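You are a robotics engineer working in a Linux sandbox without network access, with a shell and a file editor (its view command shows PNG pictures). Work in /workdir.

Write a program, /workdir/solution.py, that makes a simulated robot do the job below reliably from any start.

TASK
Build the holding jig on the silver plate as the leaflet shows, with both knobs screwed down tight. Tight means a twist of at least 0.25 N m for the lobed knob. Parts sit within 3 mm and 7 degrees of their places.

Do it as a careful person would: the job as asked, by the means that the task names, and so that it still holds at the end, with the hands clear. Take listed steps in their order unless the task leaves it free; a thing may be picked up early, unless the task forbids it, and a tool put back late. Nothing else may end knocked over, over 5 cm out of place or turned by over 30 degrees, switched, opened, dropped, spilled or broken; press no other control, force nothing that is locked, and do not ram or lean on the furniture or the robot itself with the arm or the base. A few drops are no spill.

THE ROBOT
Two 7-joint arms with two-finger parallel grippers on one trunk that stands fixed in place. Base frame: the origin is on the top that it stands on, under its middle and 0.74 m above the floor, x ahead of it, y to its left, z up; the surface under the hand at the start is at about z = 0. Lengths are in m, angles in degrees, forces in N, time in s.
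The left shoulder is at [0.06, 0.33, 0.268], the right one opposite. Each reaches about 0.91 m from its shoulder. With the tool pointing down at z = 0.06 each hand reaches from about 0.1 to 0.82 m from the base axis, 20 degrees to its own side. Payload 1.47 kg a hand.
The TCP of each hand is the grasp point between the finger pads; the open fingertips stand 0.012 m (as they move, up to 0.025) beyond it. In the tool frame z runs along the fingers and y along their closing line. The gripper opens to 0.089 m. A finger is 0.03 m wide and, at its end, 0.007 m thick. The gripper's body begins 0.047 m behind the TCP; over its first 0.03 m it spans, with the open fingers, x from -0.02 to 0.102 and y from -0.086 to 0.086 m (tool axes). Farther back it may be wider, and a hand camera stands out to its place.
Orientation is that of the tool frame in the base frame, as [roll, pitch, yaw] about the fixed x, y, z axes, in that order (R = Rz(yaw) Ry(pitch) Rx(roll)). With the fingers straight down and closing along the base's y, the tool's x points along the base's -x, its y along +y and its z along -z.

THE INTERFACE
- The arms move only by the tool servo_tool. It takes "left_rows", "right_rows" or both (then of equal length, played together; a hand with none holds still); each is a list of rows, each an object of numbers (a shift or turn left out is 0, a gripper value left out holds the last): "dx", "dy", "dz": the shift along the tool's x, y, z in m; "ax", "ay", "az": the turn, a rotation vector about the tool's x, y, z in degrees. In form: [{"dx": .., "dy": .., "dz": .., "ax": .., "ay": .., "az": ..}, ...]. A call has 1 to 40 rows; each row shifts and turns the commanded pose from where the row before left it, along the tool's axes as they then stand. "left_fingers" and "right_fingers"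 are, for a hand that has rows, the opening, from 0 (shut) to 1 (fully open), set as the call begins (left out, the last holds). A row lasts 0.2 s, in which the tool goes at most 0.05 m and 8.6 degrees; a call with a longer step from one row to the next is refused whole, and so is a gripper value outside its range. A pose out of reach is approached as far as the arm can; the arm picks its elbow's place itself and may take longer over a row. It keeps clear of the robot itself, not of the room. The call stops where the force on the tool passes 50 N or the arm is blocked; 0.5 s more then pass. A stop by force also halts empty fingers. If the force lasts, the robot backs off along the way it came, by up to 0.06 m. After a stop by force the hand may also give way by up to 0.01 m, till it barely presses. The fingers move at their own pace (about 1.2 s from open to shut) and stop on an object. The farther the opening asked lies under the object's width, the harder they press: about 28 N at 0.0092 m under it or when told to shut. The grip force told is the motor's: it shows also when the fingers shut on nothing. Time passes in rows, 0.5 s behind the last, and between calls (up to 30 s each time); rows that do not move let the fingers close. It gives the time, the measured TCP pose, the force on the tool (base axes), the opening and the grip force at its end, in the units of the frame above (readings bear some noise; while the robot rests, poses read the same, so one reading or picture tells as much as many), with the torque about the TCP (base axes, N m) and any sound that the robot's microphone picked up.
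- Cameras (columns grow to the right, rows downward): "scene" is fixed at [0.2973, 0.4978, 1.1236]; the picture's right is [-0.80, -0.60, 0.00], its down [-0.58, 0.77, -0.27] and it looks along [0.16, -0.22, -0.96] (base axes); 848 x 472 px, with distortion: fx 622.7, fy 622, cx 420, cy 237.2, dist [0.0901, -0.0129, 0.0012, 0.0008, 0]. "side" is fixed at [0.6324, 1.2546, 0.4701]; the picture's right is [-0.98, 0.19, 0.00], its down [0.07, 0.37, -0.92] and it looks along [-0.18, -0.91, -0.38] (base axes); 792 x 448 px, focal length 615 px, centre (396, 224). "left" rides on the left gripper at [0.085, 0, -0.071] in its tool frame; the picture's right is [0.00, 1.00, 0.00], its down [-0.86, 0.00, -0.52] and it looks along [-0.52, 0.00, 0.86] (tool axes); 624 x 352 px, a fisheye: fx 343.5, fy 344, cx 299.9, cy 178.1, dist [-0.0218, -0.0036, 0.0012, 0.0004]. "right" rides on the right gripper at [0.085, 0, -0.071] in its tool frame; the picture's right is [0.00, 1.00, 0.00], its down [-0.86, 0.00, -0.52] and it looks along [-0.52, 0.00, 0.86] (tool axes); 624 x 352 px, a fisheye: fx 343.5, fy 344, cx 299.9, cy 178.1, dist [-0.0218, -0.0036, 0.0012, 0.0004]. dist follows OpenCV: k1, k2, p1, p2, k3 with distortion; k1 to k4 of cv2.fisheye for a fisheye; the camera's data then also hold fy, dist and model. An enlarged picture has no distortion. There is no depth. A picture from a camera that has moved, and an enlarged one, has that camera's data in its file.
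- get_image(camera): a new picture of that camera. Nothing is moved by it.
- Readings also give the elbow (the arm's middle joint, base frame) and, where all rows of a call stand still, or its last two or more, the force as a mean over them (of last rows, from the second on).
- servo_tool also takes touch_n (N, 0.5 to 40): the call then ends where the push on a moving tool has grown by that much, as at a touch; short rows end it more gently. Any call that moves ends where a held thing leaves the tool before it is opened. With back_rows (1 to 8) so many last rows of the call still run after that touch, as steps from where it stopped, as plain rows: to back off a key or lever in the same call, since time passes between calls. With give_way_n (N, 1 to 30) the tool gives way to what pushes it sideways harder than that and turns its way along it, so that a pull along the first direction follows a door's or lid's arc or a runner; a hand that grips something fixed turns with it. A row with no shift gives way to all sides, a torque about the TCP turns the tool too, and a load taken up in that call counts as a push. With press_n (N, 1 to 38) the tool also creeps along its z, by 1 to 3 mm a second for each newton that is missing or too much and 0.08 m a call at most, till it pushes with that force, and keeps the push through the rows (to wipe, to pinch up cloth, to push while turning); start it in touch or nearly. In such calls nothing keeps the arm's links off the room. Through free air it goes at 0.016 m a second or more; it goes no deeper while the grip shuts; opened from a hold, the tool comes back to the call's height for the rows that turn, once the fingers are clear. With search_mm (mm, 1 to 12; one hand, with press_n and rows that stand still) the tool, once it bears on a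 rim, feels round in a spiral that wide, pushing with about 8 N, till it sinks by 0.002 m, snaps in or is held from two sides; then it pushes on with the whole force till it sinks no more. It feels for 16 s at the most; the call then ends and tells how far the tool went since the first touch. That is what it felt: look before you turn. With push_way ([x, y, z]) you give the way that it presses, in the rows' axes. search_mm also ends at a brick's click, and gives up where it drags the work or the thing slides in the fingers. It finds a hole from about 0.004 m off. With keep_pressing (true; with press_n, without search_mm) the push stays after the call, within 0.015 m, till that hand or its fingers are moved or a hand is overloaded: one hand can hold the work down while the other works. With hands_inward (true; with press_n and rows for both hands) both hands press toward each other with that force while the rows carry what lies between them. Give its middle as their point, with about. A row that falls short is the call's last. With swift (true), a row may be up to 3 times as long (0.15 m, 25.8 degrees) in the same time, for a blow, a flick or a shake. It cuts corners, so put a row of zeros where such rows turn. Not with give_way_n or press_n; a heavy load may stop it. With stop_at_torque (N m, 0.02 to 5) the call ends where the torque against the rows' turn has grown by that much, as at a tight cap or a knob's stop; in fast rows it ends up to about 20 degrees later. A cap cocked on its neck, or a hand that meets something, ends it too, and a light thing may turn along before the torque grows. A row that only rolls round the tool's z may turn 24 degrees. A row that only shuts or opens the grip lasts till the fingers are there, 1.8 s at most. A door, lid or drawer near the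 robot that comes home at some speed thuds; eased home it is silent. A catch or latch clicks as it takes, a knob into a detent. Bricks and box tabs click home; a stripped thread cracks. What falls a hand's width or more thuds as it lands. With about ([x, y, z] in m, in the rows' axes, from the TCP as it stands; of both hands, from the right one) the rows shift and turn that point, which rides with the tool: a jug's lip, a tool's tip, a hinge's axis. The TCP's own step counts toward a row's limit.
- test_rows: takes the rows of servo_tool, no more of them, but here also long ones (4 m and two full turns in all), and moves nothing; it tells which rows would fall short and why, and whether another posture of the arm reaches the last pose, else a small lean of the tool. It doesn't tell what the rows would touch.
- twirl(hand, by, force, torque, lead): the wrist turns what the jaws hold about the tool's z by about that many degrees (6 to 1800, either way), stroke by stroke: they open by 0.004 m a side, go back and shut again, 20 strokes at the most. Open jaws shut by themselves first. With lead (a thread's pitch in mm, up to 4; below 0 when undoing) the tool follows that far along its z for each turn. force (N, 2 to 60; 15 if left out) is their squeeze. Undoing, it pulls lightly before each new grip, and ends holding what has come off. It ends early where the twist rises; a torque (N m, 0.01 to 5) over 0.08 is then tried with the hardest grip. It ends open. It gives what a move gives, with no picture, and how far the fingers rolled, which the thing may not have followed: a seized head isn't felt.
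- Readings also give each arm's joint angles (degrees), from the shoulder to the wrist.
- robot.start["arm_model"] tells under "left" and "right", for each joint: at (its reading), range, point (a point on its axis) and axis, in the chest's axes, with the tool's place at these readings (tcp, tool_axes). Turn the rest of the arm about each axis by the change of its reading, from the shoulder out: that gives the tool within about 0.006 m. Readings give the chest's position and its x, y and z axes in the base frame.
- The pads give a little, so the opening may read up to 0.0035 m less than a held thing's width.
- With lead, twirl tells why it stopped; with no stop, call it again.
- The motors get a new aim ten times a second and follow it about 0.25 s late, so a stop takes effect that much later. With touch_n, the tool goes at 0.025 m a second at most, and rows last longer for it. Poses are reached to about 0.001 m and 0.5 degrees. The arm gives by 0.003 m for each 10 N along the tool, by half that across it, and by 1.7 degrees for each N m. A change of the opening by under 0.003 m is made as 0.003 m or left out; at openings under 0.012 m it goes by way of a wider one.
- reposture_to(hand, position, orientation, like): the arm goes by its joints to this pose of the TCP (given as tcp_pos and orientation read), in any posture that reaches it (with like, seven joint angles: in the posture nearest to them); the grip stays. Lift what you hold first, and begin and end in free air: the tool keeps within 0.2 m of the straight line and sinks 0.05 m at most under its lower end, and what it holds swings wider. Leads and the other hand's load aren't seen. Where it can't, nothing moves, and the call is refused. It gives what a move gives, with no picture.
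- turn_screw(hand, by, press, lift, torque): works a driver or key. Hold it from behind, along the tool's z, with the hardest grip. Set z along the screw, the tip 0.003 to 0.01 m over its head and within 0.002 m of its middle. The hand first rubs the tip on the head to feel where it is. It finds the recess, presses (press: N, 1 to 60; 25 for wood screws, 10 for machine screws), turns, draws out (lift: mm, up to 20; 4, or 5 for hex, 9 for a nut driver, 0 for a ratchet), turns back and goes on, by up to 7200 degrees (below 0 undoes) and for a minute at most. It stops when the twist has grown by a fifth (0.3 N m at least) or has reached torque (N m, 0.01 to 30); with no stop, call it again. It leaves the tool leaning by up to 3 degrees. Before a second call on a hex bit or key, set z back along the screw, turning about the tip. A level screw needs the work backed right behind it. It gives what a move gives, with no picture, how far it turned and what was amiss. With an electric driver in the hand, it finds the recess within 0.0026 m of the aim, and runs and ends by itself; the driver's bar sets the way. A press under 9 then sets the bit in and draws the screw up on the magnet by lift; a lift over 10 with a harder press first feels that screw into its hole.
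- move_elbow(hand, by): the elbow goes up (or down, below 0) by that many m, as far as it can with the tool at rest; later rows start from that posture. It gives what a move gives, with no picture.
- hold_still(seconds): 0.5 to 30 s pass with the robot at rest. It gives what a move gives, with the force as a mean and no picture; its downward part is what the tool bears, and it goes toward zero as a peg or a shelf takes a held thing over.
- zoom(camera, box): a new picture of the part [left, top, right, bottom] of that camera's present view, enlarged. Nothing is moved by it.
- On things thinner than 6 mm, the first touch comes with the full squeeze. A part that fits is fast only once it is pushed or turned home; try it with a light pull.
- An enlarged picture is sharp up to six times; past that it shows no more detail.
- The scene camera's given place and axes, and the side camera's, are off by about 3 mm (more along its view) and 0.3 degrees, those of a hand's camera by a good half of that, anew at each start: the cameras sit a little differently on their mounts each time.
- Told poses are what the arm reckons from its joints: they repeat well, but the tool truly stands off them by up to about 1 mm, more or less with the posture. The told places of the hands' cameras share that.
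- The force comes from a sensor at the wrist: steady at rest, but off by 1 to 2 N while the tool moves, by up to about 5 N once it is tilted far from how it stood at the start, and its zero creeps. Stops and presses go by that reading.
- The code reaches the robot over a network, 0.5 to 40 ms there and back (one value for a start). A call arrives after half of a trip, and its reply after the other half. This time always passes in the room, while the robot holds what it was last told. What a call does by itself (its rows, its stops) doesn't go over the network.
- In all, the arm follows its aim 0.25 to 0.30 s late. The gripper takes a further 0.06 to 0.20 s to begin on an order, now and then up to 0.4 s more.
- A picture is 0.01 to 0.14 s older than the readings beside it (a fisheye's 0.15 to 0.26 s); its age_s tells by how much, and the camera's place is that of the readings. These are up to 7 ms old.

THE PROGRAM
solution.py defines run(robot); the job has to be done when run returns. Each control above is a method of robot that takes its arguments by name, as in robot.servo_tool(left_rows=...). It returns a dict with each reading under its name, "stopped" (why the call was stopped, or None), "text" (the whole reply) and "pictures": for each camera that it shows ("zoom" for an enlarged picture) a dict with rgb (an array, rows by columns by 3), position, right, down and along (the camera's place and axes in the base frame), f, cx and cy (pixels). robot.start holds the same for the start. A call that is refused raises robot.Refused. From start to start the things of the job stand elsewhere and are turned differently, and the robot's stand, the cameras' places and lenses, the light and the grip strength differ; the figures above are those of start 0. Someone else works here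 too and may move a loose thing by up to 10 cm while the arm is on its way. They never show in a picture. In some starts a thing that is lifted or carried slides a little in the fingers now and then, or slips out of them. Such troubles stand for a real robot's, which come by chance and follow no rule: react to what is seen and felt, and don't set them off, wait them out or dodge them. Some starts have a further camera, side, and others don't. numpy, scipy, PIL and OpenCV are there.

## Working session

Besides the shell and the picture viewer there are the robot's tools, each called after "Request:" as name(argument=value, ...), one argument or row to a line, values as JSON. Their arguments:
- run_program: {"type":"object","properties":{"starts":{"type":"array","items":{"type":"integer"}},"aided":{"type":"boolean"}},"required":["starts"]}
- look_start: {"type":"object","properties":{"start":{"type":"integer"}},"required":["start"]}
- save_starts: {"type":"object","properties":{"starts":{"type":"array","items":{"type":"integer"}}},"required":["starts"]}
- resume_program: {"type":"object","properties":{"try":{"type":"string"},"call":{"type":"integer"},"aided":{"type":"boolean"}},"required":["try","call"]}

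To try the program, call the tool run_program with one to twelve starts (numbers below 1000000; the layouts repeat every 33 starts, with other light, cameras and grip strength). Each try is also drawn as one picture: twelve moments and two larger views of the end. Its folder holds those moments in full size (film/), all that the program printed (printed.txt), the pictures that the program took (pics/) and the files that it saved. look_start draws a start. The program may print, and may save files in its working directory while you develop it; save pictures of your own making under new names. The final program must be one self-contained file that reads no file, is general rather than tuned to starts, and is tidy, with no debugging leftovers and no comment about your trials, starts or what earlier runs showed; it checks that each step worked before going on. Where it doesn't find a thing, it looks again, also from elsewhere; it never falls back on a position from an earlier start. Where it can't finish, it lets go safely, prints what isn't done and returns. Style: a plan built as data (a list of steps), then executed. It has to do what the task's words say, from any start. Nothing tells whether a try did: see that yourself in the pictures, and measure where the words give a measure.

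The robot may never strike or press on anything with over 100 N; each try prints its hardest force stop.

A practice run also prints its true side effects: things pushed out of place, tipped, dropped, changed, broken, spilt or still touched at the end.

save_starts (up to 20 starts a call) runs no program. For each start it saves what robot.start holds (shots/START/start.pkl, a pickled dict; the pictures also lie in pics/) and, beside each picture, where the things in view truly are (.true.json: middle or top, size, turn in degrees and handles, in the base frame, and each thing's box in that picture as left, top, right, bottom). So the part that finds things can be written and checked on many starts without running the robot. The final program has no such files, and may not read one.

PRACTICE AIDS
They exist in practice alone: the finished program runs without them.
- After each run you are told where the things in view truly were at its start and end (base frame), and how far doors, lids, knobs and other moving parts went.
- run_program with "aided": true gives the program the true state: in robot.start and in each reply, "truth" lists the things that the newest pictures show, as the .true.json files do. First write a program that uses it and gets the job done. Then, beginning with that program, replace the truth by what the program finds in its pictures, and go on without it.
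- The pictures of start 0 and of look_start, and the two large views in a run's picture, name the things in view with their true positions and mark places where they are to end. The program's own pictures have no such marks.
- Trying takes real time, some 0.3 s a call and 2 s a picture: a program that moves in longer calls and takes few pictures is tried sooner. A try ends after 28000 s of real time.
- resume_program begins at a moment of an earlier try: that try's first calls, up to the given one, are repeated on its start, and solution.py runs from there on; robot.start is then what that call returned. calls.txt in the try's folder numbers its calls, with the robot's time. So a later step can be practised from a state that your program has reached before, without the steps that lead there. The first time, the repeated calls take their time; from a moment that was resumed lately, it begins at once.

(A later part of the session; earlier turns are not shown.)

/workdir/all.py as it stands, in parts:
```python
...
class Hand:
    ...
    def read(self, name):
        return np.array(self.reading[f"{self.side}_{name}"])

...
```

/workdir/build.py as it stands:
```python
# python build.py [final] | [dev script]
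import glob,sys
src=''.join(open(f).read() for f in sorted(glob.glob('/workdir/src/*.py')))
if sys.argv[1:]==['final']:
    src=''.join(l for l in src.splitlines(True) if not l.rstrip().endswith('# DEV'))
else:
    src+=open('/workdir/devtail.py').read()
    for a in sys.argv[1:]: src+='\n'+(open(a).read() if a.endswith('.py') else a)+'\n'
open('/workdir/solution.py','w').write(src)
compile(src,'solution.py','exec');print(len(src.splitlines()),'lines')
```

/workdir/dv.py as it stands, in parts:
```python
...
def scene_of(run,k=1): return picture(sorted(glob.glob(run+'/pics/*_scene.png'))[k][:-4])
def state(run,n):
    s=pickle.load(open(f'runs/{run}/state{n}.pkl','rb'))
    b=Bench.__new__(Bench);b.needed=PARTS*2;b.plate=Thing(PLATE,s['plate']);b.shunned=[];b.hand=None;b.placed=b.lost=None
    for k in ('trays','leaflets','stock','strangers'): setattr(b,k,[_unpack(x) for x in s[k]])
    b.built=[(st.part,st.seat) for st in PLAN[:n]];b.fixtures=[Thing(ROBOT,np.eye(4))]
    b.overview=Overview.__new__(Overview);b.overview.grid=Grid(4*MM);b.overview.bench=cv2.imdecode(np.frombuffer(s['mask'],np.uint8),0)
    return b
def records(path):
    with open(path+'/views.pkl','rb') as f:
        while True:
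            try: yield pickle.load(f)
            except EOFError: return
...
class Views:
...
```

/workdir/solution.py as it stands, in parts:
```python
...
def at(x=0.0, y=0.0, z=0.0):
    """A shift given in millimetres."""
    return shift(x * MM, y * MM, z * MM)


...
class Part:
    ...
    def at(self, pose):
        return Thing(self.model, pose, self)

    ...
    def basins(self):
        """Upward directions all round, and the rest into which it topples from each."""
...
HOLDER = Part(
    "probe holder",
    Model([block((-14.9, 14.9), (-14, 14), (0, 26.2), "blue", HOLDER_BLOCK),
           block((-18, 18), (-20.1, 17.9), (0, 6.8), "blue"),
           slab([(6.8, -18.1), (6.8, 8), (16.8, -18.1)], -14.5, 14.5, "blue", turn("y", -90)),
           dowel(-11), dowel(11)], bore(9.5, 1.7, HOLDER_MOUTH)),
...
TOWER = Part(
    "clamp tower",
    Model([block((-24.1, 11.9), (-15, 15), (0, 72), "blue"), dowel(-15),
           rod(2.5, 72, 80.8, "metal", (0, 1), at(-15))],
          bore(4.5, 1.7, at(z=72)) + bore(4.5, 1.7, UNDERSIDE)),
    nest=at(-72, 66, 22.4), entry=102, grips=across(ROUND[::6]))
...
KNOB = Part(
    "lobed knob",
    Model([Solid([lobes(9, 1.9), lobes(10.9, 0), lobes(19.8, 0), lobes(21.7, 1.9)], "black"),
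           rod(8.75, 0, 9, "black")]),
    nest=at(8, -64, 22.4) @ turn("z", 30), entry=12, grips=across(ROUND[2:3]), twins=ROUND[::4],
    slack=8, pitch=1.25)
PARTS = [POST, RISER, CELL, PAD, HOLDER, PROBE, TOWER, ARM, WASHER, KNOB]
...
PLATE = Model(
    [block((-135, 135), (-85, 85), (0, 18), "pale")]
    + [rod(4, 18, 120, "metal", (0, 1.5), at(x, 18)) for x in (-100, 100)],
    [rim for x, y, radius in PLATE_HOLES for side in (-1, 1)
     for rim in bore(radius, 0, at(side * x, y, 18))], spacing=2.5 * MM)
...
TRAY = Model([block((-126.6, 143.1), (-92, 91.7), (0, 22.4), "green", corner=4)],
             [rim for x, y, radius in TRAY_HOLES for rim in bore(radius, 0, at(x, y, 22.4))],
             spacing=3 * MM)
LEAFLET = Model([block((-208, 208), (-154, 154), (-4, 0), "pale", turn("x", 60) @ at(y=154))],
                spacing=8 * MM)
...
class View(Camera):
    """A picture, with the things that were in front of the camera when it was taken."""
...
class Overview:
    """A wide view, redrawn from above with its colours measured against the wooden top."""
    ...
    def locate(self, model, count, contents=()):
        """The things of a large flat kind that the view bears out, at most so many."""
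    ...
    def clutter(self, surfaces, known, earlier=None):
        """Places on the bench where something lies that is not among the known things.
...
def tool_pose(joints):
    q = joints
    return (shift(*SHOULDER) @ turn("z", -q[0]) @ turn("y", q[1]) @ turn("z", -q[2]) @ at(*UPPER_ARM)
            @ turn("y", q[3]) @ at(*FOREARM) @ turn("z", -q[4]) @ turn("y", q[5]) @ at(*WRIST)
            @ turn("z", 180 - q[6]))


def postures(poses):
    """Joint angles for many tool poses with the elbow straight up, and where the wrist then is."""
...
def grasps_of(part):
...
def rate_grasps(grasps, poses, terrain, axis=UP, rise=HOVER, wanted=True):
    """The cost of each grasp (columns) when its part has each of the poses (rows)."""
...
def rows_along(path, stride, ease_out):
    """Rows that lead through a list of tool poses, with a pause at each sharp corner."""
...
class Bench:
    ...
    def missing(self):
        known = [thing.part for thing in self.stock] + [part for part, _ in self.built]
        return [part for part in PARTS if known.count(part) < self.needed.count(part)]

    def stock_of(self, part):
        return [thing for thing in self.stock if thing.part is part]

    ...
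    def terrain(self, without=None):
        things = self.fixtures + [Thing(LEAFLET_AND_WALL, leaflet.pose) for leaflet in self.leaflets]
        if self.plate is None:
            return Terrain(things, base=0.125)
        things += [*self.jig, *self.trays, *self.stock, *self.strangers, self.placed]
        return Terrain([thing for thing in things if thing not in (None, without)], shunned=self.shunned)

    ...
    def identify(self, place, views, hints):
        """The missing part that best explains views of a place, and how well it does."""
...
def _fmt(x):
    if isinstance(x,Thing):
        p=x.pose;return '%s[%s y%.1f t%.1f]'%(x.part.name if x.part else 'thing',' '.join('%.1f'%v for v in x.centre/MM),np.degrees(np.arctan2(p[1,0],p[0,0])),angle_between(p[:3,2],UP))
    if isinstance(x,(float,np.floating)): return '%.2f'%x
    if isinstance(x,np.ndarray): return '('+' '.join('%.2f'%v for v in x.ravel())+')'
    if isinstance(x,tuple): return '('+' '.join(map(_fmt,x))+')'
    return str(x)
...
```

```bash
cd /workdir && cat > t.py <<'EOF'
exec(open('dv.py').read())
for run,name in (('015_start38','rest pad'),('015_start42','load cell')):
    prev=None
    for i,r in enumerate(records('runs/'+run)):
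        tr=r['truth']
        if not tr or r['t']>420: continue
        cur=[x['centre'] for x in tr if x['name']==name]
        if cur: print(run,i,round(r['t']),cur, r['tool'][:3,3])
EOF
python t.py 2>&1 | cut -c1-130 | head -90
```

```text
015_start38 0 20 [[0.571, 0.541, 0.029], [0.089, 0.137, 0.029]] [0.43 0.36 0.17]
015_start38 1 24 [[0.571, 0.541, 0.029], [0.089, 0.137, 0.029]] [0.43 0.36 0.17]
015_start38 2 29 [[0.571, 0.541, 0.029], [0.089, 0.137, 0.029]] [0.43 0.36 0.17]
015_start38 3 33 [[0.571, 0.541, 0.029], [0.089, 0.137, 0.029]] [0.43 0.36 0.17]
015_start38 4 38 [[0.571, 0.541, 0.029], [0.089, 0.137, 0.029]] [0.61 0.62 0.24]
015_start38 5 45 [[0.571, 0.541, 0.029], [0.089, 0.137, 0.029]] [0.26 0.15 0.24]
015_start38 6 49 [[0.571, 0.541, 0.029], [0.089, 0.137, 0.029]] [0.35 0.05 0.11]
015_start38 7 53 [[0.571, 0.541, 0.029], [0.089, 0.137, 0.029]] [ 0.35 -0.02  0.12]
015_start38 8 61 [[0.571, 0.541, 0.029], [0.089, 0.137, 0.029]] [ 0.31 -0.04  0.11]
015_start38 9 65 [[0.571, 0.541, 0.029], [0.089, 0.137, 0.029]] [0.27 0.02 0.11]
015_start38 10 74 [[0.571, 0.541, 0.029], [0.089, 0.137, 0.029]] [0.69 0.43 0.11]
015_start38 11 78 [[0.571, 0.541, 0.029], [0.089, 0.137, 0.029]] [0.73 0.4  0.13]
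015_start38 12 85 [[0.571, 0.541, 0.029], [0.089, 0.137, 0.029]] [0.7  0.43 0.11]
015_start38 13 88 [[0.571, 0.541, 0.029], [0.089, 0.137, 0.029]] [0.72 0.38 0.13]
015_start38 14 96 [[0.571, 0.541, 0.029], [0.089, 0.137, 0.029]] [0.45 0.11 0.11]
015_start38 15 99 [[0.571, 0.541, 0.029], [0.089, 0.137, 0.029]] [0.37 0.16 0.14]
015_start38 16 108 [[0.571, 0.541, 0.029], [0.089, 0.137, 0.029]] [0.6  0.48 0.14]
015_start38 17 120 [[0.571, 0.541, 0.029], [0.089, 0.137, 0.029]] [0.47 0.44 0.1 ]
015_start38 18 129 [[0.571, 0.541, 0.029], [0.089, 0.137, 0.029]] [0.47 0.44 0.13]
015_start38 19 135 [[0.571, 0.541, 0.029], [0.089, 0.137, 0.029]] [0.1  0.07 0.14]
015_start38 20 148 [[0.571, 0.541, 0.029], [0.089, 0.137, 0.029]] [0.52 0.37 0.11]
015_start38 21 157 [[0.571, 0.541, 0.029], [0.089, 0.137, 0.029]] [0.52 0.37 0.13]
015_start38 22 161 [[0.571, 0.541, 0.029], [0.089, 0.137, 0.029]] [0.71 0.38 0.12]
015_start38 23 183 [[0.571, 0.541, 0.029], [0.089, 0.137, 0.029]] [0.7  0.43 0.11]
015_start38 24 187 [[0.571, 0.541, 0.029], [0.089, 0.137, 0.029]] [0.72 0.38 0.13]
015_start38 25 195 [[0.571, 0.541, 0.029], [0.089, 0.137, 0.029]] [0.71 0.38 0.12]
015_start38 26 207 [[0.571, 0.541, 0.029], [0.089, 0.137, 0.029]] [0.46 0.63 0.09]
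015_start38 27 225 [[0.571, 0.541, 0.029], [0.089, 0.137, 0.029]] [0.44 0.69 0.11]
015_start38 28 229 [[0.571, 0.541, 0.029], [0.089, 0.137, 0.029]] [0.51 0.64 0.11]
015_start38 29 236 [[0.571, 0.541, 0.029], [0.089, 0.137, 0.029]] [0.46 0.63 0.12]
015_start38 30 249 [[0.571, 0.541, 0.029], [0.089, 0.137, 0.029]] [0.43 0.41 0.09]
015_start38 31 261 [[0.571, 0.541, 0.029], [0.089, 0.137, 0.029]] [0.43 0.41 0.12]
015_start38 32 266 [[0.571, 0.541, 0.029], [0.089, 0.137, 0.029]] [ 0.28 -0.04  0.1 ]
015_start38 33 282 [[0.571, 0.541, 0.029], [0.089, 0.137, 0.029]] [0.48 0.35 0.08]
015_start38 34 310 [[0.571, 0.541, 0.029], [0.089, 0.137, 0.029]] [0.48 0.35 0.11]
015_start38 35 316 [[0.571, 0.541, 0.029], [0.089, 0.137, 0.029]] [0.68 0.58 0.11]
015_start38 36 328 [[0.571, 0.541, 0.029], [0.089, 0.137, 0.029]] [0.42 0.41 0.1 ]
015_start38 37 338 [[0.571, 0.541, 0.029], [0.089, 0.137, 0.029]] [0.42 0.41 0.14]
015_start38 38 342 [[0.571, 0.541, 0.029], [0.089, 0.137, 0.029]] [0.33 0.   0.1 ]
015_start38 39 354 [[0.571, 0.541, 0.029], [0.089, 0.137, 0.029]] [0.47 0.34 0.1 ]
015_start38 40 363 [[0.571, 0.541, 0.029], [0.089, 0.137, 0.029]] [0.47 0.34 0.13]
015_start38 41 369 [[0.583, 0.513, 0.029], [0.089, 0.137, 0.029]] [0.57 0.54 0.11]
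015_start38 42 383 [[0.583, 0.513, 0.029], [0.089, 0.137, 0.029]] [0.56 0.57 0.14]
015_start38 43 387 [[0.583, 0.513, 0.029], [0.089, 0.137, 0.029]] [0.61 0.51 0.15]
015_start38 44 395 [[0.583, 0.513, 0.029], [0.089, 0.137, 0.029]] [0.58 0.51 0.11]
015_start38 45 406 [[0.423, 0.411, 0.097], [0.089, 0.137, 0.029]] [0.42 0.41 0.12]
015_start38 46 414 [[0.425, 0.41, 0.07], [0.089, 0.137, 0.029]] [0.43 0.41 0.15]
015_start38 47 420 [[0.425, 0.41, 0.07], [0.089, 0.137, 0.029]] [0.09 0.14 0.11]
015_start42 0 20 [[0.681, 0.373, 0.016], [0.364, 0.009, 0.016]] [0.45 0.34 0.17]
015_start42 1 24 [[0.681, 0.373, 0.016], [0.364, 0.009, 0.016]] [0.45 0.34 0.17]
015_start42 2 29 [[0.681, 0.373, 0.016], [0.364, 0.009, 0.016]] [0.45 0.34 0.17]
015_start42 3 33 [[0.681, 0.373, 0.016], [0.364, 0.009, 0.016]] [0.45 0.34 0.17]
015_start42 4 40 [[0.681, 0.373, 0.016], [0.364, 0.009, 0.016]] [0.26 0.18 0.23]
015_start42 5 45 [[0.681, 0.373, 0.016], [0.364, 0.009, 0.016]] [0.62 0.63 0.24]
015_start42 6 51 [[0.681, 0.373, 0.016], [0.364, 0.009, 0.016]] [0.44 0.06 0.14]
015_start42 7 54 [[0.681, 0.373, 0.016], [0.364, 0.009, 0.016]] [0.37 0.01 0.13]
015_start42 8 72 [[0.681, 0.373, 0.016], [0.364, 0.009, 0.016]] [ 0.37 -0.    0.12]
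015_start42 9 102 [[0.681, 0.373, 0.016], [0.364, 0.009, 0.016]] [0.7  0.37 0.11]
015_start42 10 105 [[0.681, 0.373, 0.016], [0.364, 0.009, 0.016]] [0.73 0.41 0.13]
015_start42 11 117 [[0.681, 0.373, 0.016], [0.364, 0.009, 0.016]] [ 0.24 -0.04  0.11]
015_start42 12 120 [[0.681, 0.373, 0.016], [0.364, 0.009, 0.016]] [ 0.29 -0.08  0.12]
015_start42 13 130 [[0.681, 0.373, 0.016], [0.364, 0.009, 0.016]] [0.66 0.32 0.11]
015_start42 14 134 [[0.681, 0.373, 0.016], [0.364, 0.009, 0.016]] [0.68 0.37 0.13]
015_start42 15 145 [[0.681, 0.373, 0.016], [0.364, 0.009, 0.016]] [0.69 0.37 0.12]
015_start42 16 168 [[0.681, 0.373, 0.016], [0.364, 0.009, 0.016]] [0.75 0.47 0.14]
015_start42 17 169 [[0.681, 0.373, 0.016], [0.364, 0.009, 0.016]] [0.76 0.47 0.14]
015_start42 18 177 [[0.681, 0.373, 0.016], [0.364, 0.009, 0.016]] [0.6  0.49 0.14]
015_start42 19 188 [[0.681, 0.373, 0.016], [0.364, 0.009, 0.016]] [0.54 0.32 0.1 ]
015_start42 20 199 [[0.681, 0.373, 0.016], [0.364, 0.009, 0.016]] [0.54 0.32 0.13]
015_start42 21 204 [[0.681, 0.373, 0.016], [0.364, 0.009, 0.016]] [0.13 0.05 0.14]
015_start42 22 217 [[0.681, 0.373, 0.016], [0.364, 0.009, 0.016]] [0.47 0.26 0.11]
015_start42 23 226 [[0.681, 0.373, 0.016], [0.364, 0.009, 0.016]] [0.47 0.26 0.13]
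015_start42 24 230 [[0.681, 0.373, 0.016], [0.364, 0.009, 0.016]] [0.73 0.42 0.12]
015_start42 25 242 [[0.681, 0.373, 0.016], [0.364, 0.009, 0.016]] [0.47 0.63 0.09]
015_start42 26 260 [[0.681, 0.373, 0.016], [0.364, 0.009, 0.016]] [0.44 0.68 0.11]
015_start42 27 263 [[0.681, 0.373, 0.016], [0.364, 0.009, 0.016]] [0.51 0.64 0.11]
015_start42 28 271 [[0.681, 0.373, 0.016], [0.364, 0.009, 0.016]] [0.46 0.64 0.1 ]
015_start42 29 287 [[0.681, 0.373, 0.016], [0.364, 0.009, 0.016]] [0.51 0.35 0.08]
015_start42 30 299 [[0.681, 0.373, 0.016], [0.364, 0.009, 0.016]] [0.51 0.35 0.11]
015_start42 31 304 [[0.681, 0.373, 0.016], [0.364, 0.009, 0.016]] [ 0.3  -0.05  0.12]
015_start42 32 318 [[0.681, 0.373, 0.016], [0.364, 0.009, 0.016]] [0.44 0.3  0.09]
015_start42 33 327 [[0.681, 0.373, 0.016], [0.364, 0.009, 0.016]] [0.44 0.3  0.12]
015_start42 34 331 [[0.742, 0.367, 0.016], [0.364, 0.009, 0.016]] [0.68 0.37 0.09]
015_start42 35 346 [[0.742, 0.367, 0.016], [0.364, 0.009, 0.016]] [0.68 0.47 0.12]
015_start42 36 350 [[0.742, 0.367, 0.016], [0.364, 0.009, 0.016]] [0.7  0.42 0.13]
015_start42 37 358 [[0.742, 0.367, 0.016], [0.364, 0.009, 0.016]] [0.72 0.42 0.11]
015_start42 38 362 [[0.742, 0.367, 0.016], [0.364, 0.009, 0.016]] [0.75 0.37 0.13]
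015_start42 39 367 [[0.742, 0.367, 0.016], [0.364, 0.009, 0.016]] [0.75 0.38 0.12]
015_start42 40 379 [[0.742, 0.367, 0.016], [0.364, 0.009, 0.016]] [0.37 0.01 0.09]
015_start42 41 391 [[0.742, 0.367, 0.016], [0.498, 0.355, 0.086]] [0.5  0.36 0.11]
```

```bash
cd /workdir && cat > t.py <<'EOF'
exec(open('dv.py').read())
# offline smoke test of the edited pieces
V=Views('016_start52')
b=state('016_start52',9)
lost=b.stock_of(HOLDER)[0];b.stock.remove(lost)
b.needed=[p for p in PARTS for _ in range(2)]
t=time.time();print(b.missing[0].name,_fmt(b.identify(lost.centre,[V[46],V[47]],[lost])),time.time()-t)
ov=Overview(View(scene_of('runs/016_start52',0)))
print([_fmt(x) for x in ov.locate(PLATE,1)+ov.locate(TRAY,2,PARTS)+ov.locate(LEAFLET,1)])
print(ov.clutter([b.plate]+b.trays,b.stock)[:3])
q=np.array([-20,30,0,100,10,50,30.]);print(postures(tool_pose(q)[None]))
print(len(rows_along([at(),at(z=100),at(100,0,100)],0.03,True)),len(grasps_of(HOLDER).costs),len(KNOB.basins[1]))
print(rate_grasps(grasps_of(TOWER),[b.stock_of(TOWER)[0].pose],b.terrain(without=b.stock_of(TOWER)[0])).min())
EOF
python t.py && python build.py && cp solution.py runs/sol_018.py
```

```text
0 #-1 identify 2 probe holder[808.3 539.4 15.4 y-165.4 t109.5] 0.80
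probe holder (0.80 probe holder[808.3 539.4 15.4 y-165.4 t109.5]) 1.0866239070892334
0 #-1 locate [0.62, 0.85]
0 #-1 locate [0.3, 0.3]
0 #-1 locate [0.33, 0.52]
0 #-1 locate [0.39, 0.58]
0 #-1 locate [0.21, 0.19]
0 #-1 locate [0.67, 0.38]
0 #-1 locate [0.42, 0.32]
['thing[457.1 339.7 59.3 y-135.2 t0.0]', 'thing[224.5 120.7 10.5 y-138.9 t0.1]', 'thing[670.8 567.8 10.7 y-135.9 t0.0]', 'thing[663.6 164.1 134.4 y-137.4 t0.1]']
[array([ 0.05, -0.27,  0.  ]), array([ 0.48, -0.11,  0.  ]), array([ 0.25, -0.06,  0.  ])]
(array([[-20.,  30.,   0., 100.,  10.,  50.,  30.]]), array([[0.53, 0.5 , 0.33]]))
12 6158 4000
6.548511281733572e-08
2394 lines
```

Request:
run_program(
  starts=[67,69,70,71,72,73,74,75,76,77,118,151],
  aided=true,
)

```text
start 67: the program ran to its end; ended at 1095 s after 372 calls; force stops 0; side effects: none; picture: runs/018_start67/film.png
truly, at the start (base frame, m): jig plate middle [0.454, 0.338, 0.06], turned -135.0 degrees; riser block middle [0.8, 0.45, 0.021], turned 41.0 degrees; load cell middle [0.677, 0.554, 0.029], turned -135.0 degrees; rest pad middle [0.564, 0.531, 0.029], turned -135.0 degrees; probe holder middle [0.695, 0.401, 0.017], turned 136.0 degrees; touch probe middle [0.632, 0.509, 0.041], turned -135.0 degrees; stop post middle [0.59, 0.467, 0.047], turned -135.0 degrees; clamp tower middle [0.779, 0.562, 0.057], turned -135.0 degrees; clamp arm middle [0.737, 0.614, 0.032], turned -135.0 degrees; brass washer middle [0.688, 0.655, 0.032], turned -135.0 degrees; riser block middle [0.349, 0.046, 0.021], turned -38.0 degrees; load cell middle [0.25, 0.127, 0.029], turned -135.0 degrees; rest pad middle [0.136, 0.104, 0.029], turned -135.0 degrees; probe holder middle [0.262, -0.025, 0.024], turned -179.0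 degrees; touch probe middle [0.205, 0.082, 0.041], turned -135.0 degrees; stop post middle [0.163, 0.04, 0.047], turned -135.0 degrees
truly, at the end (base frame, m): jig plate middle [0.454, 0.338, 0.06], turned -135.0 degrees; riser block middle [0.436, 0.294, 0.028], turned -135.0 degrees; load cell middle [0.499, 0.356, 0.055], turned -89.0 degrees; rest pad middle [0.499, 0.355, 0.07], turned -60.0 degrees; probe holder middle [0.382, 0.348, 0.033], turned -136.0 degrees; touch probe middle [0.451, 0.402, 0.069], turned -104.0 degrees; stop post middle [0.536, 0.319, 0.043], turned -106.0 degrees; clamp tower middle [0.392, 0.25, 0.053], turned 45.0 degrees; clamp arm middle [0.405, 0.263, 0.093], turned 44.0 degrees; brass washer middle [0.537, 0.396, 0.105], turned -121.0 degrees; riser block middle [0.498, 0.356, 0.028], turned 45.0 degrees; load cell middle [0.437, 0.294, 0.055], turned -60.0 degrees; rest pad middle [0.437, 0.294, 0.07], turned 15.0 degrees; probe holder middle [0.444, 0.41, 0.033], turned -136.0 degrees; touch probe middle [0.389, 0.34, 0.069], turned 33.0 degrees; stop post middle [0.474, 0.257, 0.043], turned -45.0 degrees

start 69: the program ran to its end; ended at 1153 s after 385 calls; force stops 0; side effects: none; picture: runs/018_start69/film.png
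truly, at the start (base frame, m): jig plate middle [0.427, 0.375, 0.06], turned 136.0 degrees; riser block middle [0.676, 0.358, 0.021], turned -36.0 degrees; load cell middle [0.676, 0.562, 0.029], turned -130.0 degrees; rest pad middle [0.565, 0.529, 0.029], turned -130.0 degrees; probe holder middle [0.73, 0.446, 0.017], turned -123.0 degrees; touch probe middle [0.636, 0.513, 0.041], turned -130.0 degrees; stop post middle [0.597, 0.467, 0.047], turned -130.0 degrees; clamp tower middle [0.776, 0.58, 0.057], turned -130.0 degrees; clamp arm middle [0.73, 0.628, 0.032], turned -130.0 degrees; brass washer middle [0.677, 0.664, 0.032], turned -130.0 degrees; riser block middle [0.23, -0.087, 0.021], turned -44.0 degrees; load cell middle [0.373, 0.022, 0.016], turned -97.0 degrees; rest pad middle [0.124, 0.101, 0.029], turned -131.0 degrees; probe holder middle [0.312, -0.008, 0.017], turned 164.0 degrees; touch probe middle [0.194, 0.084, 0.041], turned -131.0 degrees; stop post middle [0.155, 0.039, 0.047], turned -131.0 degrees
truly, at the end (base frame, m): jig plate middle [0.427, 0.375, 0.06], turned 136.0 degrees; riser block middle [0.446, 0.331, 0.028], turned 136.0 degrees; load cell middle [0.383, 0.393, 0.055], turned -166.0 degrees; rest pad middle [0.447, 0.332, 0.07], turned -89.0 degrees; probe holder middle [0.499, 0.386, 0.033], turned 135.0 degrees; touch probe middle [0.492, 0.378, 0.069], turned -57.0 degrees; stop post middle [0.409, 0.294, 0.043], turned -149.0 degrees; clamp tower middle [0.339, 0.436, 0.053], turned -45.0 degrees; clamp arm middle [0.352, 0.423, 0.093], turned -44.0 degrees; brass washer middle [0.486, 0.291, 0.105], turned -179.0 degrees; riser block middle [0.383, 0.393, 0.028], turned -44.0 degrees; load cell middle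 [0.447, 0.331, 0.055], turned -117.0 degrees; rest pad middle [0.384, 0.393, 0.07], turned -59.0 degrees; probe holder middle [0.437, 0.447, 0.033], turned 136.0 degrees; touch probe middle [0.429, 0.439, 0.069], turned -42.0 degrees; stop post middle [0.346, 0.355, 0.043], turned -42.0 degrees

start 70: the program ran to its end; ended at 1108 s after 363 calls; force stops 0; side effects: none; picture: runs/018_start70/film.png
truly, at the start (base frame, m): jig plate middle [0.419, 0.303, 0.06], turned -135.0 degrees; riser block middle [0.7, 0.354, 0.021], turned 155.0 degrees; load cell middle [0.643, 0.506, 0.029], turned -136.0 degrees; rest pad middle [0.53, 0.486, 0.029], turned -136.0 degrees; probe holder middle [0.68, 0.451, 0.037], turned -136.0 degrees; touch probe middle [0.598, 0.463, 0.041], turned -136.0 degrees; stop post middle [0.555, 0.421, 0.047], turned -136.0 degrees; clamp tower middle [0.745, 0.513, 0.057], turned -136.0 degrees; clamp arm middle [0.705, 0.565, 0.032], turned -136.0 degrees; brass washer middle [0.657, 0.608, 0.032], turned -136.0 degrees; riser block middle [0.255, -0.059, 0.021], turned 55.0 degrees; load cell middle [0.214, 0.091, 0.029], turned -135.0 degrees; rest pad middle [0.101, 0.069, 0.029], turned -135.0 degrees; probe holder middle [0.28, -0.02, 0.024], turned -79.0 degrees; touch probe middle [0.17, 0.047, 0.041], turned -135.0 degrees; stop post middle [0.127, 0.004, 0.047], turned -135.0 degrees
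truly, at the end (base frame, m): jig plate middle [0.419, 0.303, 0.06], turned -135.0 degrees; riser block middle [0.463, 0.321, 0.028], turned -135.0 degrees; load cell middle [0.463, 0.32, 0.055], turned -45.0 degrees; rest pad middle [0.463, 0.32, 0.07], turned 0.0 degrees; probe holder middle [0.409, 0.375, 0.033], turned -134.0 degrees; touch probe middle [0.417, 0.368, 0.069], turned 101.0 degrees; stop post middle [0.5, 0.283, 0.043], turned -106.0 degrees; clamp tower middle [0.357, 0.214, 0.053], turned 44.0 degrees; clamp arm middle [0.494, 0.352, 0.093], turned -135.0 degrees; brass washer middle [0.502, 0.36, 0.105], turned -60.0 degrees; riser block middle [0.401, 0.259, 0.028], turned -135.0 degrees; load cell middle [0.401, 0.258, 0.055], turned -31.0 degrees; rest pad middle [0.402, 0.258, 0.07], turned 105.0 degrees; probe holder middle [0.346, 0.312, 0.033], turned -135.0 degrees; touch probe middle [0.354, 0.305, 0.069], turned 76.0 degrees; stop post middle [0.438, 0.221, 0.043], turned -167.0 degrees

start 71: the program ran to its end; ended at 1157 s after 389 calls; force stops 0; side effects: none; picture: runs/018_start71/film.png
truly, at the start (base frame, m): jig plate middle [0.433, 0.364, 0.06], turned -55.0 degrees; riser block middle [0.718, 0.375, 0.021], turned -27.0 degrees; load cell middle [0.68, 0.577, 0.029], turned -128.0 degrees; rest pad middle [0.571, 0.541, 0.029], turned -128.0 degrees; probe holder middle [0.755, 0.405, 0.017], turned -27.0 degrees; touch probe middle [0.642, 0.527, 0.041], turned -128.0 degrees; stop post middle [0.605, 0.48, 0.047], turned -128.0 degrees; clamp tower middle [0.781, 0.598, 0.057], turned -128.0 degrees; clamp arm middle [0.733, 0.644, 0.032], turned -128.0 degrees; brass washer middle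 [0.679, 0.679, 0.032], turned -128.0 degrees; riser block middle [0.269, -0.031, 0.021], turned 28.0 degrees; load cell middle [0.327, 0.003, 0.016], turned 145.0 degrees; rest pad middle [0.089, 0.137, 0.029], turned -145.0 degrees; probe holder middle [0.403, 0.079, 0.017], turned 161.0 degrees; touch probe middle [0.153, 0.104, 0.041], turned -145.0 degrees; stop post middle [0.104, 0.069, 0.047], turned -145.0 degrees
truly, at the end (base frame, m): jig plate middle [0.434, 0.364, 0.06], turned -55.0 degrees; riser block middle [0.424, 0.411, 0.028], turned 125.0 degrees; load cell middle [0.424, 0.411, 0.055], turned -131.0 degrees; rest pad middle [0.424, 0.411, 0.07], turned -115.0 degrees; probe holder middle [0.411, 0.295, 0.033], turned -55.0 degrees; touch probe middle [0.369, 0.373, 0.069], turned 95.0 degrees; stop post middle [0.467, 0.441, 0.043], turned 137.0 degrees; clamp tower middle [0.509, 0.287, 0.053], turned 125.0 degrees; clamp arm middle [0.5, 0.302, 0.093], turned 124.0 degrees; brass washer middle [0.391, 0.457, 0.105], turned 155.0 degrees; riser block middle [0.474, 0.338, 0.028], turned 125.0 degrees; load cell middle [0.474, 0.338, 0.055], turned 37.0 degrees; rest pad middle [0.474, 0.337, 0.07], turned -176.0 degrees; probe holder middle [0.36, 0.367, 0.033], turned -55.0 degrees; touch probe middle [0.42, 0.301, 0.069], turned -132.0 degrees; stop post middle [0.517, 0.368, 0.043], turned -129.0 degrees

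start 72: the program ran to its end; ended at 1097 s after 383 calls; force stops 0; side effects: none; picture: runs/018_start72/film.png
truly, at the start (base frame, m): jig plate middle [0.454, 0.338, 0.06], turned -135.0 degrees; riser block middle [0.764, 0.424, 0.021], turned -77.0 degrees; load cell middle [0.681, 0.581, 0.029], turned -131.0 degrees; rest pad middle [0.57, 0.552, 0.029], turned -131.0 degrees; probe holder middle [0.722, 0.529, 0.037], turned -131.0 degrees; touch probe middle [0.64, 0.534, 0.041], turned -131.0 degrees; stop post middle [0.6, 0.489, 0.047], turned -131.0 degrees; clamp tower middle [0.782, 0.596, 0.057], turned -131.0 degrees; clamp arm middle [0.738, 0.645, 0.032], turned -131.0 degrees; brass washer middle [0.686, 0.684, 0.032], turned -131.0 degrees; riser block middle [0.23, -0.086, 0.021], turned -37.0 degrees; load cell middle [0.249, 0.123, 0.029], turned -134.0 degrees; rest pad middle [0.136, 0.099, 0.029], turned -134.0 degrees; probe holder middle [0.398, -0.016, 0.017], turned 30.0 degrees; touch probe middle [0.205, 0.078, 0.041], turned -134.0 degrees; stop post middle [0.163, 0.035, 0.047], turned -134.0 degrees
truly, at the end (base frame, m): jig plate middle [0.454, 0.338, 0.06], turned -135.0 degrees; riser block middle [0.436, 0.294, 0.028], turned -135.0 degrees; load cell middle [0.499, 0.356, 0.055], turned -59.0 degrees; rest pad middle [0.499, 0.356, 0.07], turned -15.0 degrees; probe holder middle [0.444, 0.41, 0.033], turned -135.0 degrees; touch probe middle [0.451, 0.402, 0.069], turned -165.0 degrees; stop post middle [0.536, 0.319, 0.043], turned -91.0 degrees; clamp tower middle [0.392, 0.25, 0.053], turned 45.0 degrees; clamp arm middle [0.404, 0.262, 0.093], turned 45.0 degrees; brass washer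 middle [0.537, 0.396, 0.105], turned -121.0 degrees; riser block middle [0.498, 0.356, 0.028], turned -135.0 degrees; load cell middle [0.437, 0.294, 0.055], turned 4.0 degrees; rest pad middle [0.437, 0.294, 0.07], turned 14.0 degrees; probe holder middle [0.382, 0.348, 0.033], turned -135.0 degrees; touch probe middle [0.39, 0.34, 0.069], turned 14.0 degrees; stop post middle [0.474, 0.256, 0.043], turned 0.0 degrees

start 73: the program ran to its end; ended at 1208 s after 397 calls; force stops 0; side effects: none; picture: runs/018_start73/film.png
truly, at the start (base frame, m): jig plate middle [0.489, 0.373, 0.06], turned -135.0 degrees; riser block middle [0.795, 0.463, 0.021], turned 12.0 degrees; load cell middle [0.711, 0.602, 0.029], turned -136.0 degrees; rest pad middle [0.597, 0.582, 0.029], turned -136.0 degrees; probe holder middle [0.712, 0.448, 0.024], turned -133.0 degrees; touch probe middle [0.665, 0.559, 0.041], turned -136.0 degrees; stop post middle [0.622, 0.517, 0.047], turned -136.0 degrees; clamp tower middle [0.813, 0.608, 0.057], turned -136.0 degrees; clamp arm middle [0.773, 0.661, 0.032], turned -136.0 degrees; brass washer middle [0.725, 0.704, 0.032], turned -136.0 degrees; riser block middle [0.341, 0.018, 0.021], turned 106.0 degrees; load cell middle [0.274, -0.045, 0.016], turned 156.0 degrees; rest pad middle [0.129, 0.191, 0.029], turned -152.0 degrees; probe holder middle [0.452, 0.095, 0.017], turned 110.0 degrees; touch probe middle [0.188, 0.15, 0.041], turned -152.0 degrees; stop post middle [0.135, 0.122, 0.047], turned -152.0 degrees
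truly, at the end (base frame, m): jig plate middle [0.489, 0.373, 0.06], turned -135.0 degrees; riser block middle [0.471, 0.33, 0.028], turned 45.0 degrees; load cell middle [0.534, 0.391, 0.055], turned -72.0 degrees; rest pad middle [0.535, 0.391, 0.07], turned -120.0 degrees; probe holder middle [0.48, 0.445, 0.033], turned -135.0 degrees; touch probe middle [0.487, 0.438, 0.069], turned -177.0 degrees; stop post middle [0.571, 0.354, 0.043], turned -28.0 degrees; clamp tower middle [0.427, 0.286, 0.053], turned 45.0 degrees; clamp arm middle [0.44, 0.298, 0.093], turned 45.0 degrees; brass washer middle [0.431, 0.29, 0.105], turned -109.0 degrees; riser block middle [0.534, 0.391, 0.028], turned -135.0 degrees; load cell middle [0.472, 0.33, 0.055], turned -119.0 degrees; rest pad middle [0.472, 0.331, 0.07], turned -16.0 degrees; probe holder middle [0.417, 0.383, 0.033], turned -135.0 degrees; touch probe middle [0.424, 0.376, 0.069], turned 2.0 degrees; stop post middle [0.509, 0.292, 0.043], turned -59.0 degrees

start 74: the program ran to its end; ended at 1121 s after 372 calls; force stops 0; side effects: none; picture: runs/018_start74/film.png
truly, at the start (base frame, m): jig plate middle [0.419, 0.303, 0.06], turned -135.0 degrees; riser block middle [0.689, 0.383, 0.021], turned 32.0 degrees; load cell middle [0.629, 0.53, 0.029], turned -133.0 degrees; rest pad middle [0.517, 0.503, 0.029], turned -133.0 degrees; probe holder middle [0.669, 0.478, 0.037], turned -133.0 degrees; touch probe middle [0.587, 0.484, 0.041], turned -133.0 degrees; stop post middle [0.546, 0.44, 0.047], turned -133.0 degrees; clamp tower middle [0.731, 0.543, 0.057], turned -133.0 degrees; clamp arm middle [0.687, 0.593, 0.032], turned -133.0 degrees; brass washer middle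 [0.636, 0.633, 0.032], turned -133.0 degrees; riser block middle [0.324, -0.008, 0.021], turned 30.0 degrees; load cell middle [0.268, -0.036, 0.016], turned -65.0 degrees; rest pad middle [0.101, 0.069, 0.029], turned -135.0 degrees; probe holder middle [0.252, 0.037, 0.037], turned -135.0 degrees; touch probe middle [0.17, 0.047, 0.041], turned -135.0 degrees; stop post middle [0.127, 0.004, 0.047], turned -135.0 degrees
truly, at the end (base frame, m): jig plate middle [0.419, 0.303, 0.06], turned -135.0 degrees; riser block middle [0.463, 0.321, 0.028], turned -135.0 degrees; load cell middle [0.463, 0.32, 0.055], turned -120.0 degrees; rest pad middle [0.464, 0.32, 0.07], turned 17.0 degrees; probe holder middle [0.409, 0.375, 0.033], turned -135.0 degrees; touch probe middle [0.417, 0.367, 0.069], turned -146.0 degrees; stop post middle [0.5, 0.283, 0.043], turned -91.0 degrees; clamp tower middle [0.356, 0.215, 0.053], turned 43.0 degrees; clamp arm middle [0.494, 0.352, 0.093], turned -135.0 degrees; brass washer middle [0.502, 0.36, 0.105], turned -31.0 degrees; riser block middle [0.401, 0.259, 0.028], turned 45.0 degrees; load cell middle [0.401, 0.258, 0.055], turned -10.0 degrees; rest pad middle [0.401, 0.258, 0.07], turned -90.0 degrees; probe holder middle [0.347, 0.312, 0.033], turned -135.0 degrees; touch probe middle [0.354, 0.305, 0.069], turned 33.0 degrees; stop post middle [0.438, 0.221, 0.043], turned -166.0 degrees

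start 75: the program ran to its end; ended at 1212 s after 401 calls; force stops 0; side effects: none; picture: runs/018_start75/film.png
truly, at the start (base frame, m): jig plate middle [0.454, 0.338, 0.06], turned -135.0 degrees; riser block middle [0.731, 0.417, 0.021], turned -79.0 degrees; load cell middle [0.681, 0.373, 0.016], turned 143.0 degrees; rest pad middle [0.572, 0.546, 0.029], turned -130.0 degrees; probe holder middle [0.824, 0.412, 0.017], turned 47.0 degrees; touch probe middle [0.643, 0.531, 0.041], turned -130.0 degrees; stop post middle [0.605, 0.485, 0.047], turned -130.0 degrees; clamp tower middle [0.784, 0.598, 0.057], turned -130.0 degrees; clamp arm middle [0.737, 0.645, 0.032], turned -130.0 degrees; brass washer middle [0.685, 0.682, 0.032], turned -130.0 degrees; riser block middle [0.301, -0.047, 0.021], turned 59.0 degrees; load cell middle [0.364, 0.009, 0.016], turned -134.0 degrees; rest pad middle [0.122, 0.12, 0.029], turned -148.0 degrees; probe holder middle [0.261, 0.055, 0.037], turned -148.0 degrees; touch probe middle [0.184, 0.083, 0.041], turned -148.0 degrees; stop post middle [0.133, 0.051, 0.047], turned -148.0 degrees
truly, at the end (base frame, m): jig plate middle [0.454, 0.338, 0.06], turned -135.0 degrees; riser block middle [0.436, 0.294, 0.028], turned 45.0 degrees; load cell middle [0.499, 0.357, 0.055], turned 172.0 degrees; rest pad middle [0.499, 0.357, 0.07], turned -105.0 degrees; probe holder middle [0.382, 0.348, 0.033], turned -135.0 degrees; touch probe middle [0.452, 0.403, 0.069], turned -178.0 degrees; stop post middle [0.535, 0.319, 0.043], turned -92.0 degrees; clamp tower middle [0.392, 0.25, 0.053], turned 45.0 degrees; clamp arm middle [0.404, 0.262, 0.093], turned 45.0 degrees; brass washer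 middle [0.537, 0.395, 0.105], turned -121.0 degrees; riser block middle [0.498, 0.356, 0.028], turned -135.0 degrees; load cell middle [0.436, 0.294, 0.055], turned -40.0 degrees; rest pad middle [0.436, 0.294, 0.07], turned 29.0 degrees; probe holder middle [0.444, 0.411, 0.033], turned -135.0 degrees; touch probe middle [0.389, 0.34, 0.069], turned -11.0 degrees; stop post middle [0.473, 0.256, 0.043], turned 0.0 degrees

start 76: the program ran to its end; ended at 1020 s after 334 calls; force stops 0; side effects: none; picture: runs/018_start76/film.png
truly, at the start (base frame, m): jig plate middle [0.454, 0.338, 0.06], turned -135.0 degrees; riser block middle [0.714, 0.385, 0.021], turned 59.0 degrees; load cell middle [0.762, 0.414, 0.016], turned 33.0 degrees; rest pad middle [0.556, 0.519, 0.029], turned -136.0 degrees; probe holder middle [0.706, 0.485, 0.037], turned -136.0 degrees; touch probe middle [0.624, 0.496, 0.041], turned -136.0 degrees; stop post middle [0.581, 0.454, 0.047], turned -136.0 degrees; clamp tower middle [0.771, 0.546, 0.057], turned -136.0 degrees; clamp arm middle [0.731, 0.599, 0.032], turned -136.0 degrees; brass washer middle [0.682, 0.641, 0.032], turned -136.0 degrees; riser block middle [0.307, -0.037, 0.021], turned 143.0 degrees; load cell middle [0.364, 0.032, 0.016], turned 105.0 degrees; rest pad middle [0.117, 0.088, 0.029], turned -130.0 degrees; probe holder middle [0.27, 0.07, 0.037], turned -130.0 degrees; touch probe middle [0.188, 0.073, 0.041], turned -130.0 degrees; stop post middle [0.149, 0.027, 0.047], turned -130.0 degrees
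truly, at the end (base frame, m): jig plate middle [0.454, 0.338, 0.06], turned -135.0 degrees; riser block middle [0.498, 0.356, 0.028], turned -135.0 degrees; load cell middle [0.436, 0.294, 0.055], turned 104.0 degrees; rest pad middle [0.498, 0.356, 0.07], turned -75.0 degrees; probe holder middle [0.444, 0.41, 0.033], turned -135.0 degrees; touch probe middle [0.452, 0.403, 0.069], turned -135.0 degrees; stop post middle [0.535, 0.319, 0.043], turned -88.0 degrees; clamp tower middle [0.391, 0.251, 0.053], turned 45.0 degrees; clamp arm middle [0.404, 0.263, 0.093], turned 45.0 degrees; brass washer middle [0.537, 0.396, 0.105], turned -105.0 degrees; riser block middle [0.435, 0.294, 0.028], turned -135.0 degrees; load cell middle [0.498, 0.356, 0.055], turned -147.0 degrees; rest pad middle [0.436, 0.293, 0.07], turned 30.0 degrees; probe holder middle [0.382, 0.349, 0.033], turned -135.0 degrees; touch probe middle [0.389, 0.341, 0.069], turned 77.0 degrees; stop post middle [0.473, 0.256, 0.043], turned -46.0 degrees

start 77: the program ran to its end; ended at 1266 s after 395 calls; force stops 0; side effects: none; picture: runs/018_start77/film.png
truly, at the start (base frame, m): jig plate middle [0.454, 0.338, 0.06], turned -135.0 degrees; riser block middle [0.713, 0.405, 0.021], turned -125.0 degrees; load cell middle [0.662, 0.566, 0.029], turned -128.0 degrees; rest pad middle [0.552, 0.531, 0.029], turned -128.0 degrees; probe holder middle [0.806, 0.431, 0.017], turned 34.0 degrees; touch probe middle [0.623, 0.517, 0.041], turned -128.0 degrees; stop post middle [0.585, 0.47, 0.047], turned -128.0 degrees; clamp tower middle [0.762, 0.587, 0.057], turned -128.0 degrees; clamp arm middle [0.715, 0.633, 0.032], turned -128.0 degrees; brass washer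 middle [0.661, 0.669, 0.032], turned -128.0 degrees; riser block middle [0.257, -0.052, 0.021], turned 103.0 degrees; load cell middle [0.25, 0.127, 0.029], turned -135.0 degrees; rest pad middle [0.136, 0.104, 0.029], turned -135.0 degrees; probe holder middle [0.345, 0.06, 0.024], turned -147.0 degrees; touch probe middle [0.205, 0.082, 0.041], turned -135.0 degrees; stop post middle [0.163, 0.04, 0.047], turned -135.0 degrees
truly, at the end (base frame, m): jig plate middle [0.454, 0.338, 0.06], turned -135.0 degrees; riser block middle [0.498, 0.357, 0.028], turned 45.0 degrees; load cell middle [0.497, 0.357, 0.055], turned 97.0 degrees; rest pad middle [0.497, 0.357, 0.07], turned -151.0 degrees; probe holder middle [0.381, 0.348, 0.033], turned -135.0 degrees; touch probe middle [0.451, 0.403, 0.069], turned 16.0 degrees; stop post middle [0.536, 0.319, 0.043], turned 132.0 degrees; clamp tower middle [0.392, 0.25, 0.053], turned 45.0 degrees; clamp arm middle [0.529, 0.388, 0.093], turned -135.0 degrees; brass washer middle [0.537, 0.397, 0.105], turned 149.0 degrees; riser block middle [0.436, 0.294, 0.028], turned 45.0 degrees; load cell middle [0.436, 0.293, 0.055], turned -59.0 degrees; rest pad middle [0.436, 0.293, 0.07], turned -164.0 degrees; probe holder middle [0.444, 0.41, 0.033], turned -135.0 degrees; touch probe middle [0.389, 0.34, 0.069], turned 57.0 degrees; stop post middle [0.473, 0.257, 0.043], turned 162.0 degrees

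start 118: the program ran to its end; ended at 1603 s after 499 calls; force stops 0; side effects: none; picture: runs/018_start118/film.png
truly, at the start (base frame, m): jig plate middle [0.454, 0.338, 0.06], turned -135.0 degrees; riser block middle [0.766, 0.412, 0.021], turned 122.0 degrees; load cell middle [0.699, 0.379, 0.016], turned 178.0 degrees; rest pad middle [0.56, 0.551, 0.029], turned -135.0 degrees; probe holder middle [0.804, 0.533, 0.017], turned -169.0 degrees; touch probe middle [0.628, 0.529, 0.041], turned -135.0 degrees; stop post middle [0.585, 0.487, 0.047], turned -135.0 degrees; clamp tower middle [0.775, 0.581, 0.057], turned -135.0 degrees; clamp arm middle [0.734, 0.633, 0.032], turned -135.0 degrees; brass washer middle [0.685, 0.675, 0.032], turned -135.0 degrees; riser block middle [0.195, 0.008, 0.032], turned -138.0 degrees; load cell middle [0.251, -0.063, 0.016], turned 72.0 degrees; rest pad middle [0.113, 0.107, 0.029], turned -138.0 degrees; probe holder middle [0.384, -0.003, 0.017], turned 77.0 degrees; touch probe middle [0.18, 0.081, 0.041], turned -138.0 degrees; stop post middle [0.135, 0.041, 0.047], turned -138.0 degrees
truly, at the end (base frame, m): jig plate middle [0.454, 0.338, 0.06], turned -135.0 degrees; riser block middle [0.498, 0.356, 0.028], turned -135.0 degrees; load cell middle [0.498, 0.356, 0.055], turned 140.0 degrees; rest pad middle [0.499, 0.355, 0.07], turned 180.0 degrees; probe holder middle [0.382, 0.347, 0.033], turned -135.0 degrees; touch probe middle [0.452, 0.402, 0.069], turned 46.0 degrees; stop post middle [0.535, 0.319, 0.043], turned -107.0 degrees; clamp tower middle [0.392, 0.25, 0.053], turned 45.0 degrees; clamp arm middle [0.405, 0.262, 0.093], turned 45.0 degrees; brass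 washer middle [0.537, 0.395, 0.105], turned -121.0 degrees; riser block middle [0.436, 0.294, 0.028], turned 45.0 degrees; load cell middle [0.436, 0.294, 0.055], turned 86.0 degrees; rest pad middle [0.436, 0.294, 0.07], turned 31.0 degrees; probe holder middle [0.444, 0.41, 0.033], turned -135.0 degrees; touch probe middle [0.389, 0.34, 0.069], turned 14.0 degrees; stop post middle [0.473, 0.256, 0.043], turned -75.0 degrees

start 151: the program ran to its end; ended at 1340 s after 413 calls; force stops 0; side effects: none; picture: runs/018_start151/film.png
truly, at the start (base frame, m): jig plate middle [0.454, 0.338, 0.06], turned -135.0 degrees; riser block middle [0.766, 0.412, 0.021], turned 122.0 degrees; load cell middle [0.699, 0.379, 0.016], turned 178.0 degrees; rest pad middle [0.56, 0.551, 0.029], turned -135.0 degrees; probe holder middle [0.804, 0.533, 0.017], turned -169.0 degrees; touch probe middle [0.628, 0.529, 0.041], turned -135.0 degrees; stop post middle [0.585, 0.487, 0.047], turned -135.0 degrees; clamp tower middle [0.775, 0.581, 0.057], turned -135.0 degrees; clamp arm middle [0.734, 0.633, 0.032], turned -135.0 degrees; brass washer middle [0.685, 0.675, 0.032], turned -135.0 degrees; riser block middle [0.195, 0.008, 0.032], turned -138.0 degrees; load cell middle [0.251, -0.063, 0.016], turned 72.0 degrees; rest pad middle [0.113, 0.107, 0.029], turned -138.0 degrees; probe holder middle [0.384, -0.003, 0.017], turned 77.0 degrees; touch probe middle [0.18, 0.081, 0.041], turned -138.0 degrees; stop post middle [0.135, 0.041, 0.047], turned -138.0 degrees
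truly, at the end (base frame, m): jig plate middle [0.454, 0.338, 0.06], turned -135.0 degrees; riser block middle [0.498, 0.356, 0.028], turned -135.0 degrees; load cell middle [0.498, 0.356, 0.055], turned -129.0 degrees; rest pad middle [0.499, 0.356, 0.07], turned -165.0 degrees; probe holder middle [0.382, 0.349, 0.033], turned -135.0 degrees; touch probe middle [0.452, 0.403, 0.069], turned -123.0 degrees; stop post middle [0.535, 0.319, 0.043], turned -107.0 degrees; clamp tower middle [0.392, 0.251, 0.053], turned 45.0 degrees; clamp arm middle [0.405, 0.263, 0.093], turned 44.0 degrees; brass washer middle [0.537, 0.396, 0.105], turned -120.0 degrees; riser block middle [0.436, 0.294, 0.028], turned -135.0 degrees; load cell middle [0.436, 0.294, 0.055], turned 43.0 degrees; rest pad middle [0.437, 0.294, 0.07], turned 15.0 degrees; probe holder middle [0.444, 0.41, 0.033], turned -135.0 degrees; touch probe middle [0.389, 0.341, 0.069], turned 17.0 degrees; stop post middle [0.473, 0.256, 0.043], turned -77.0 degrees
```

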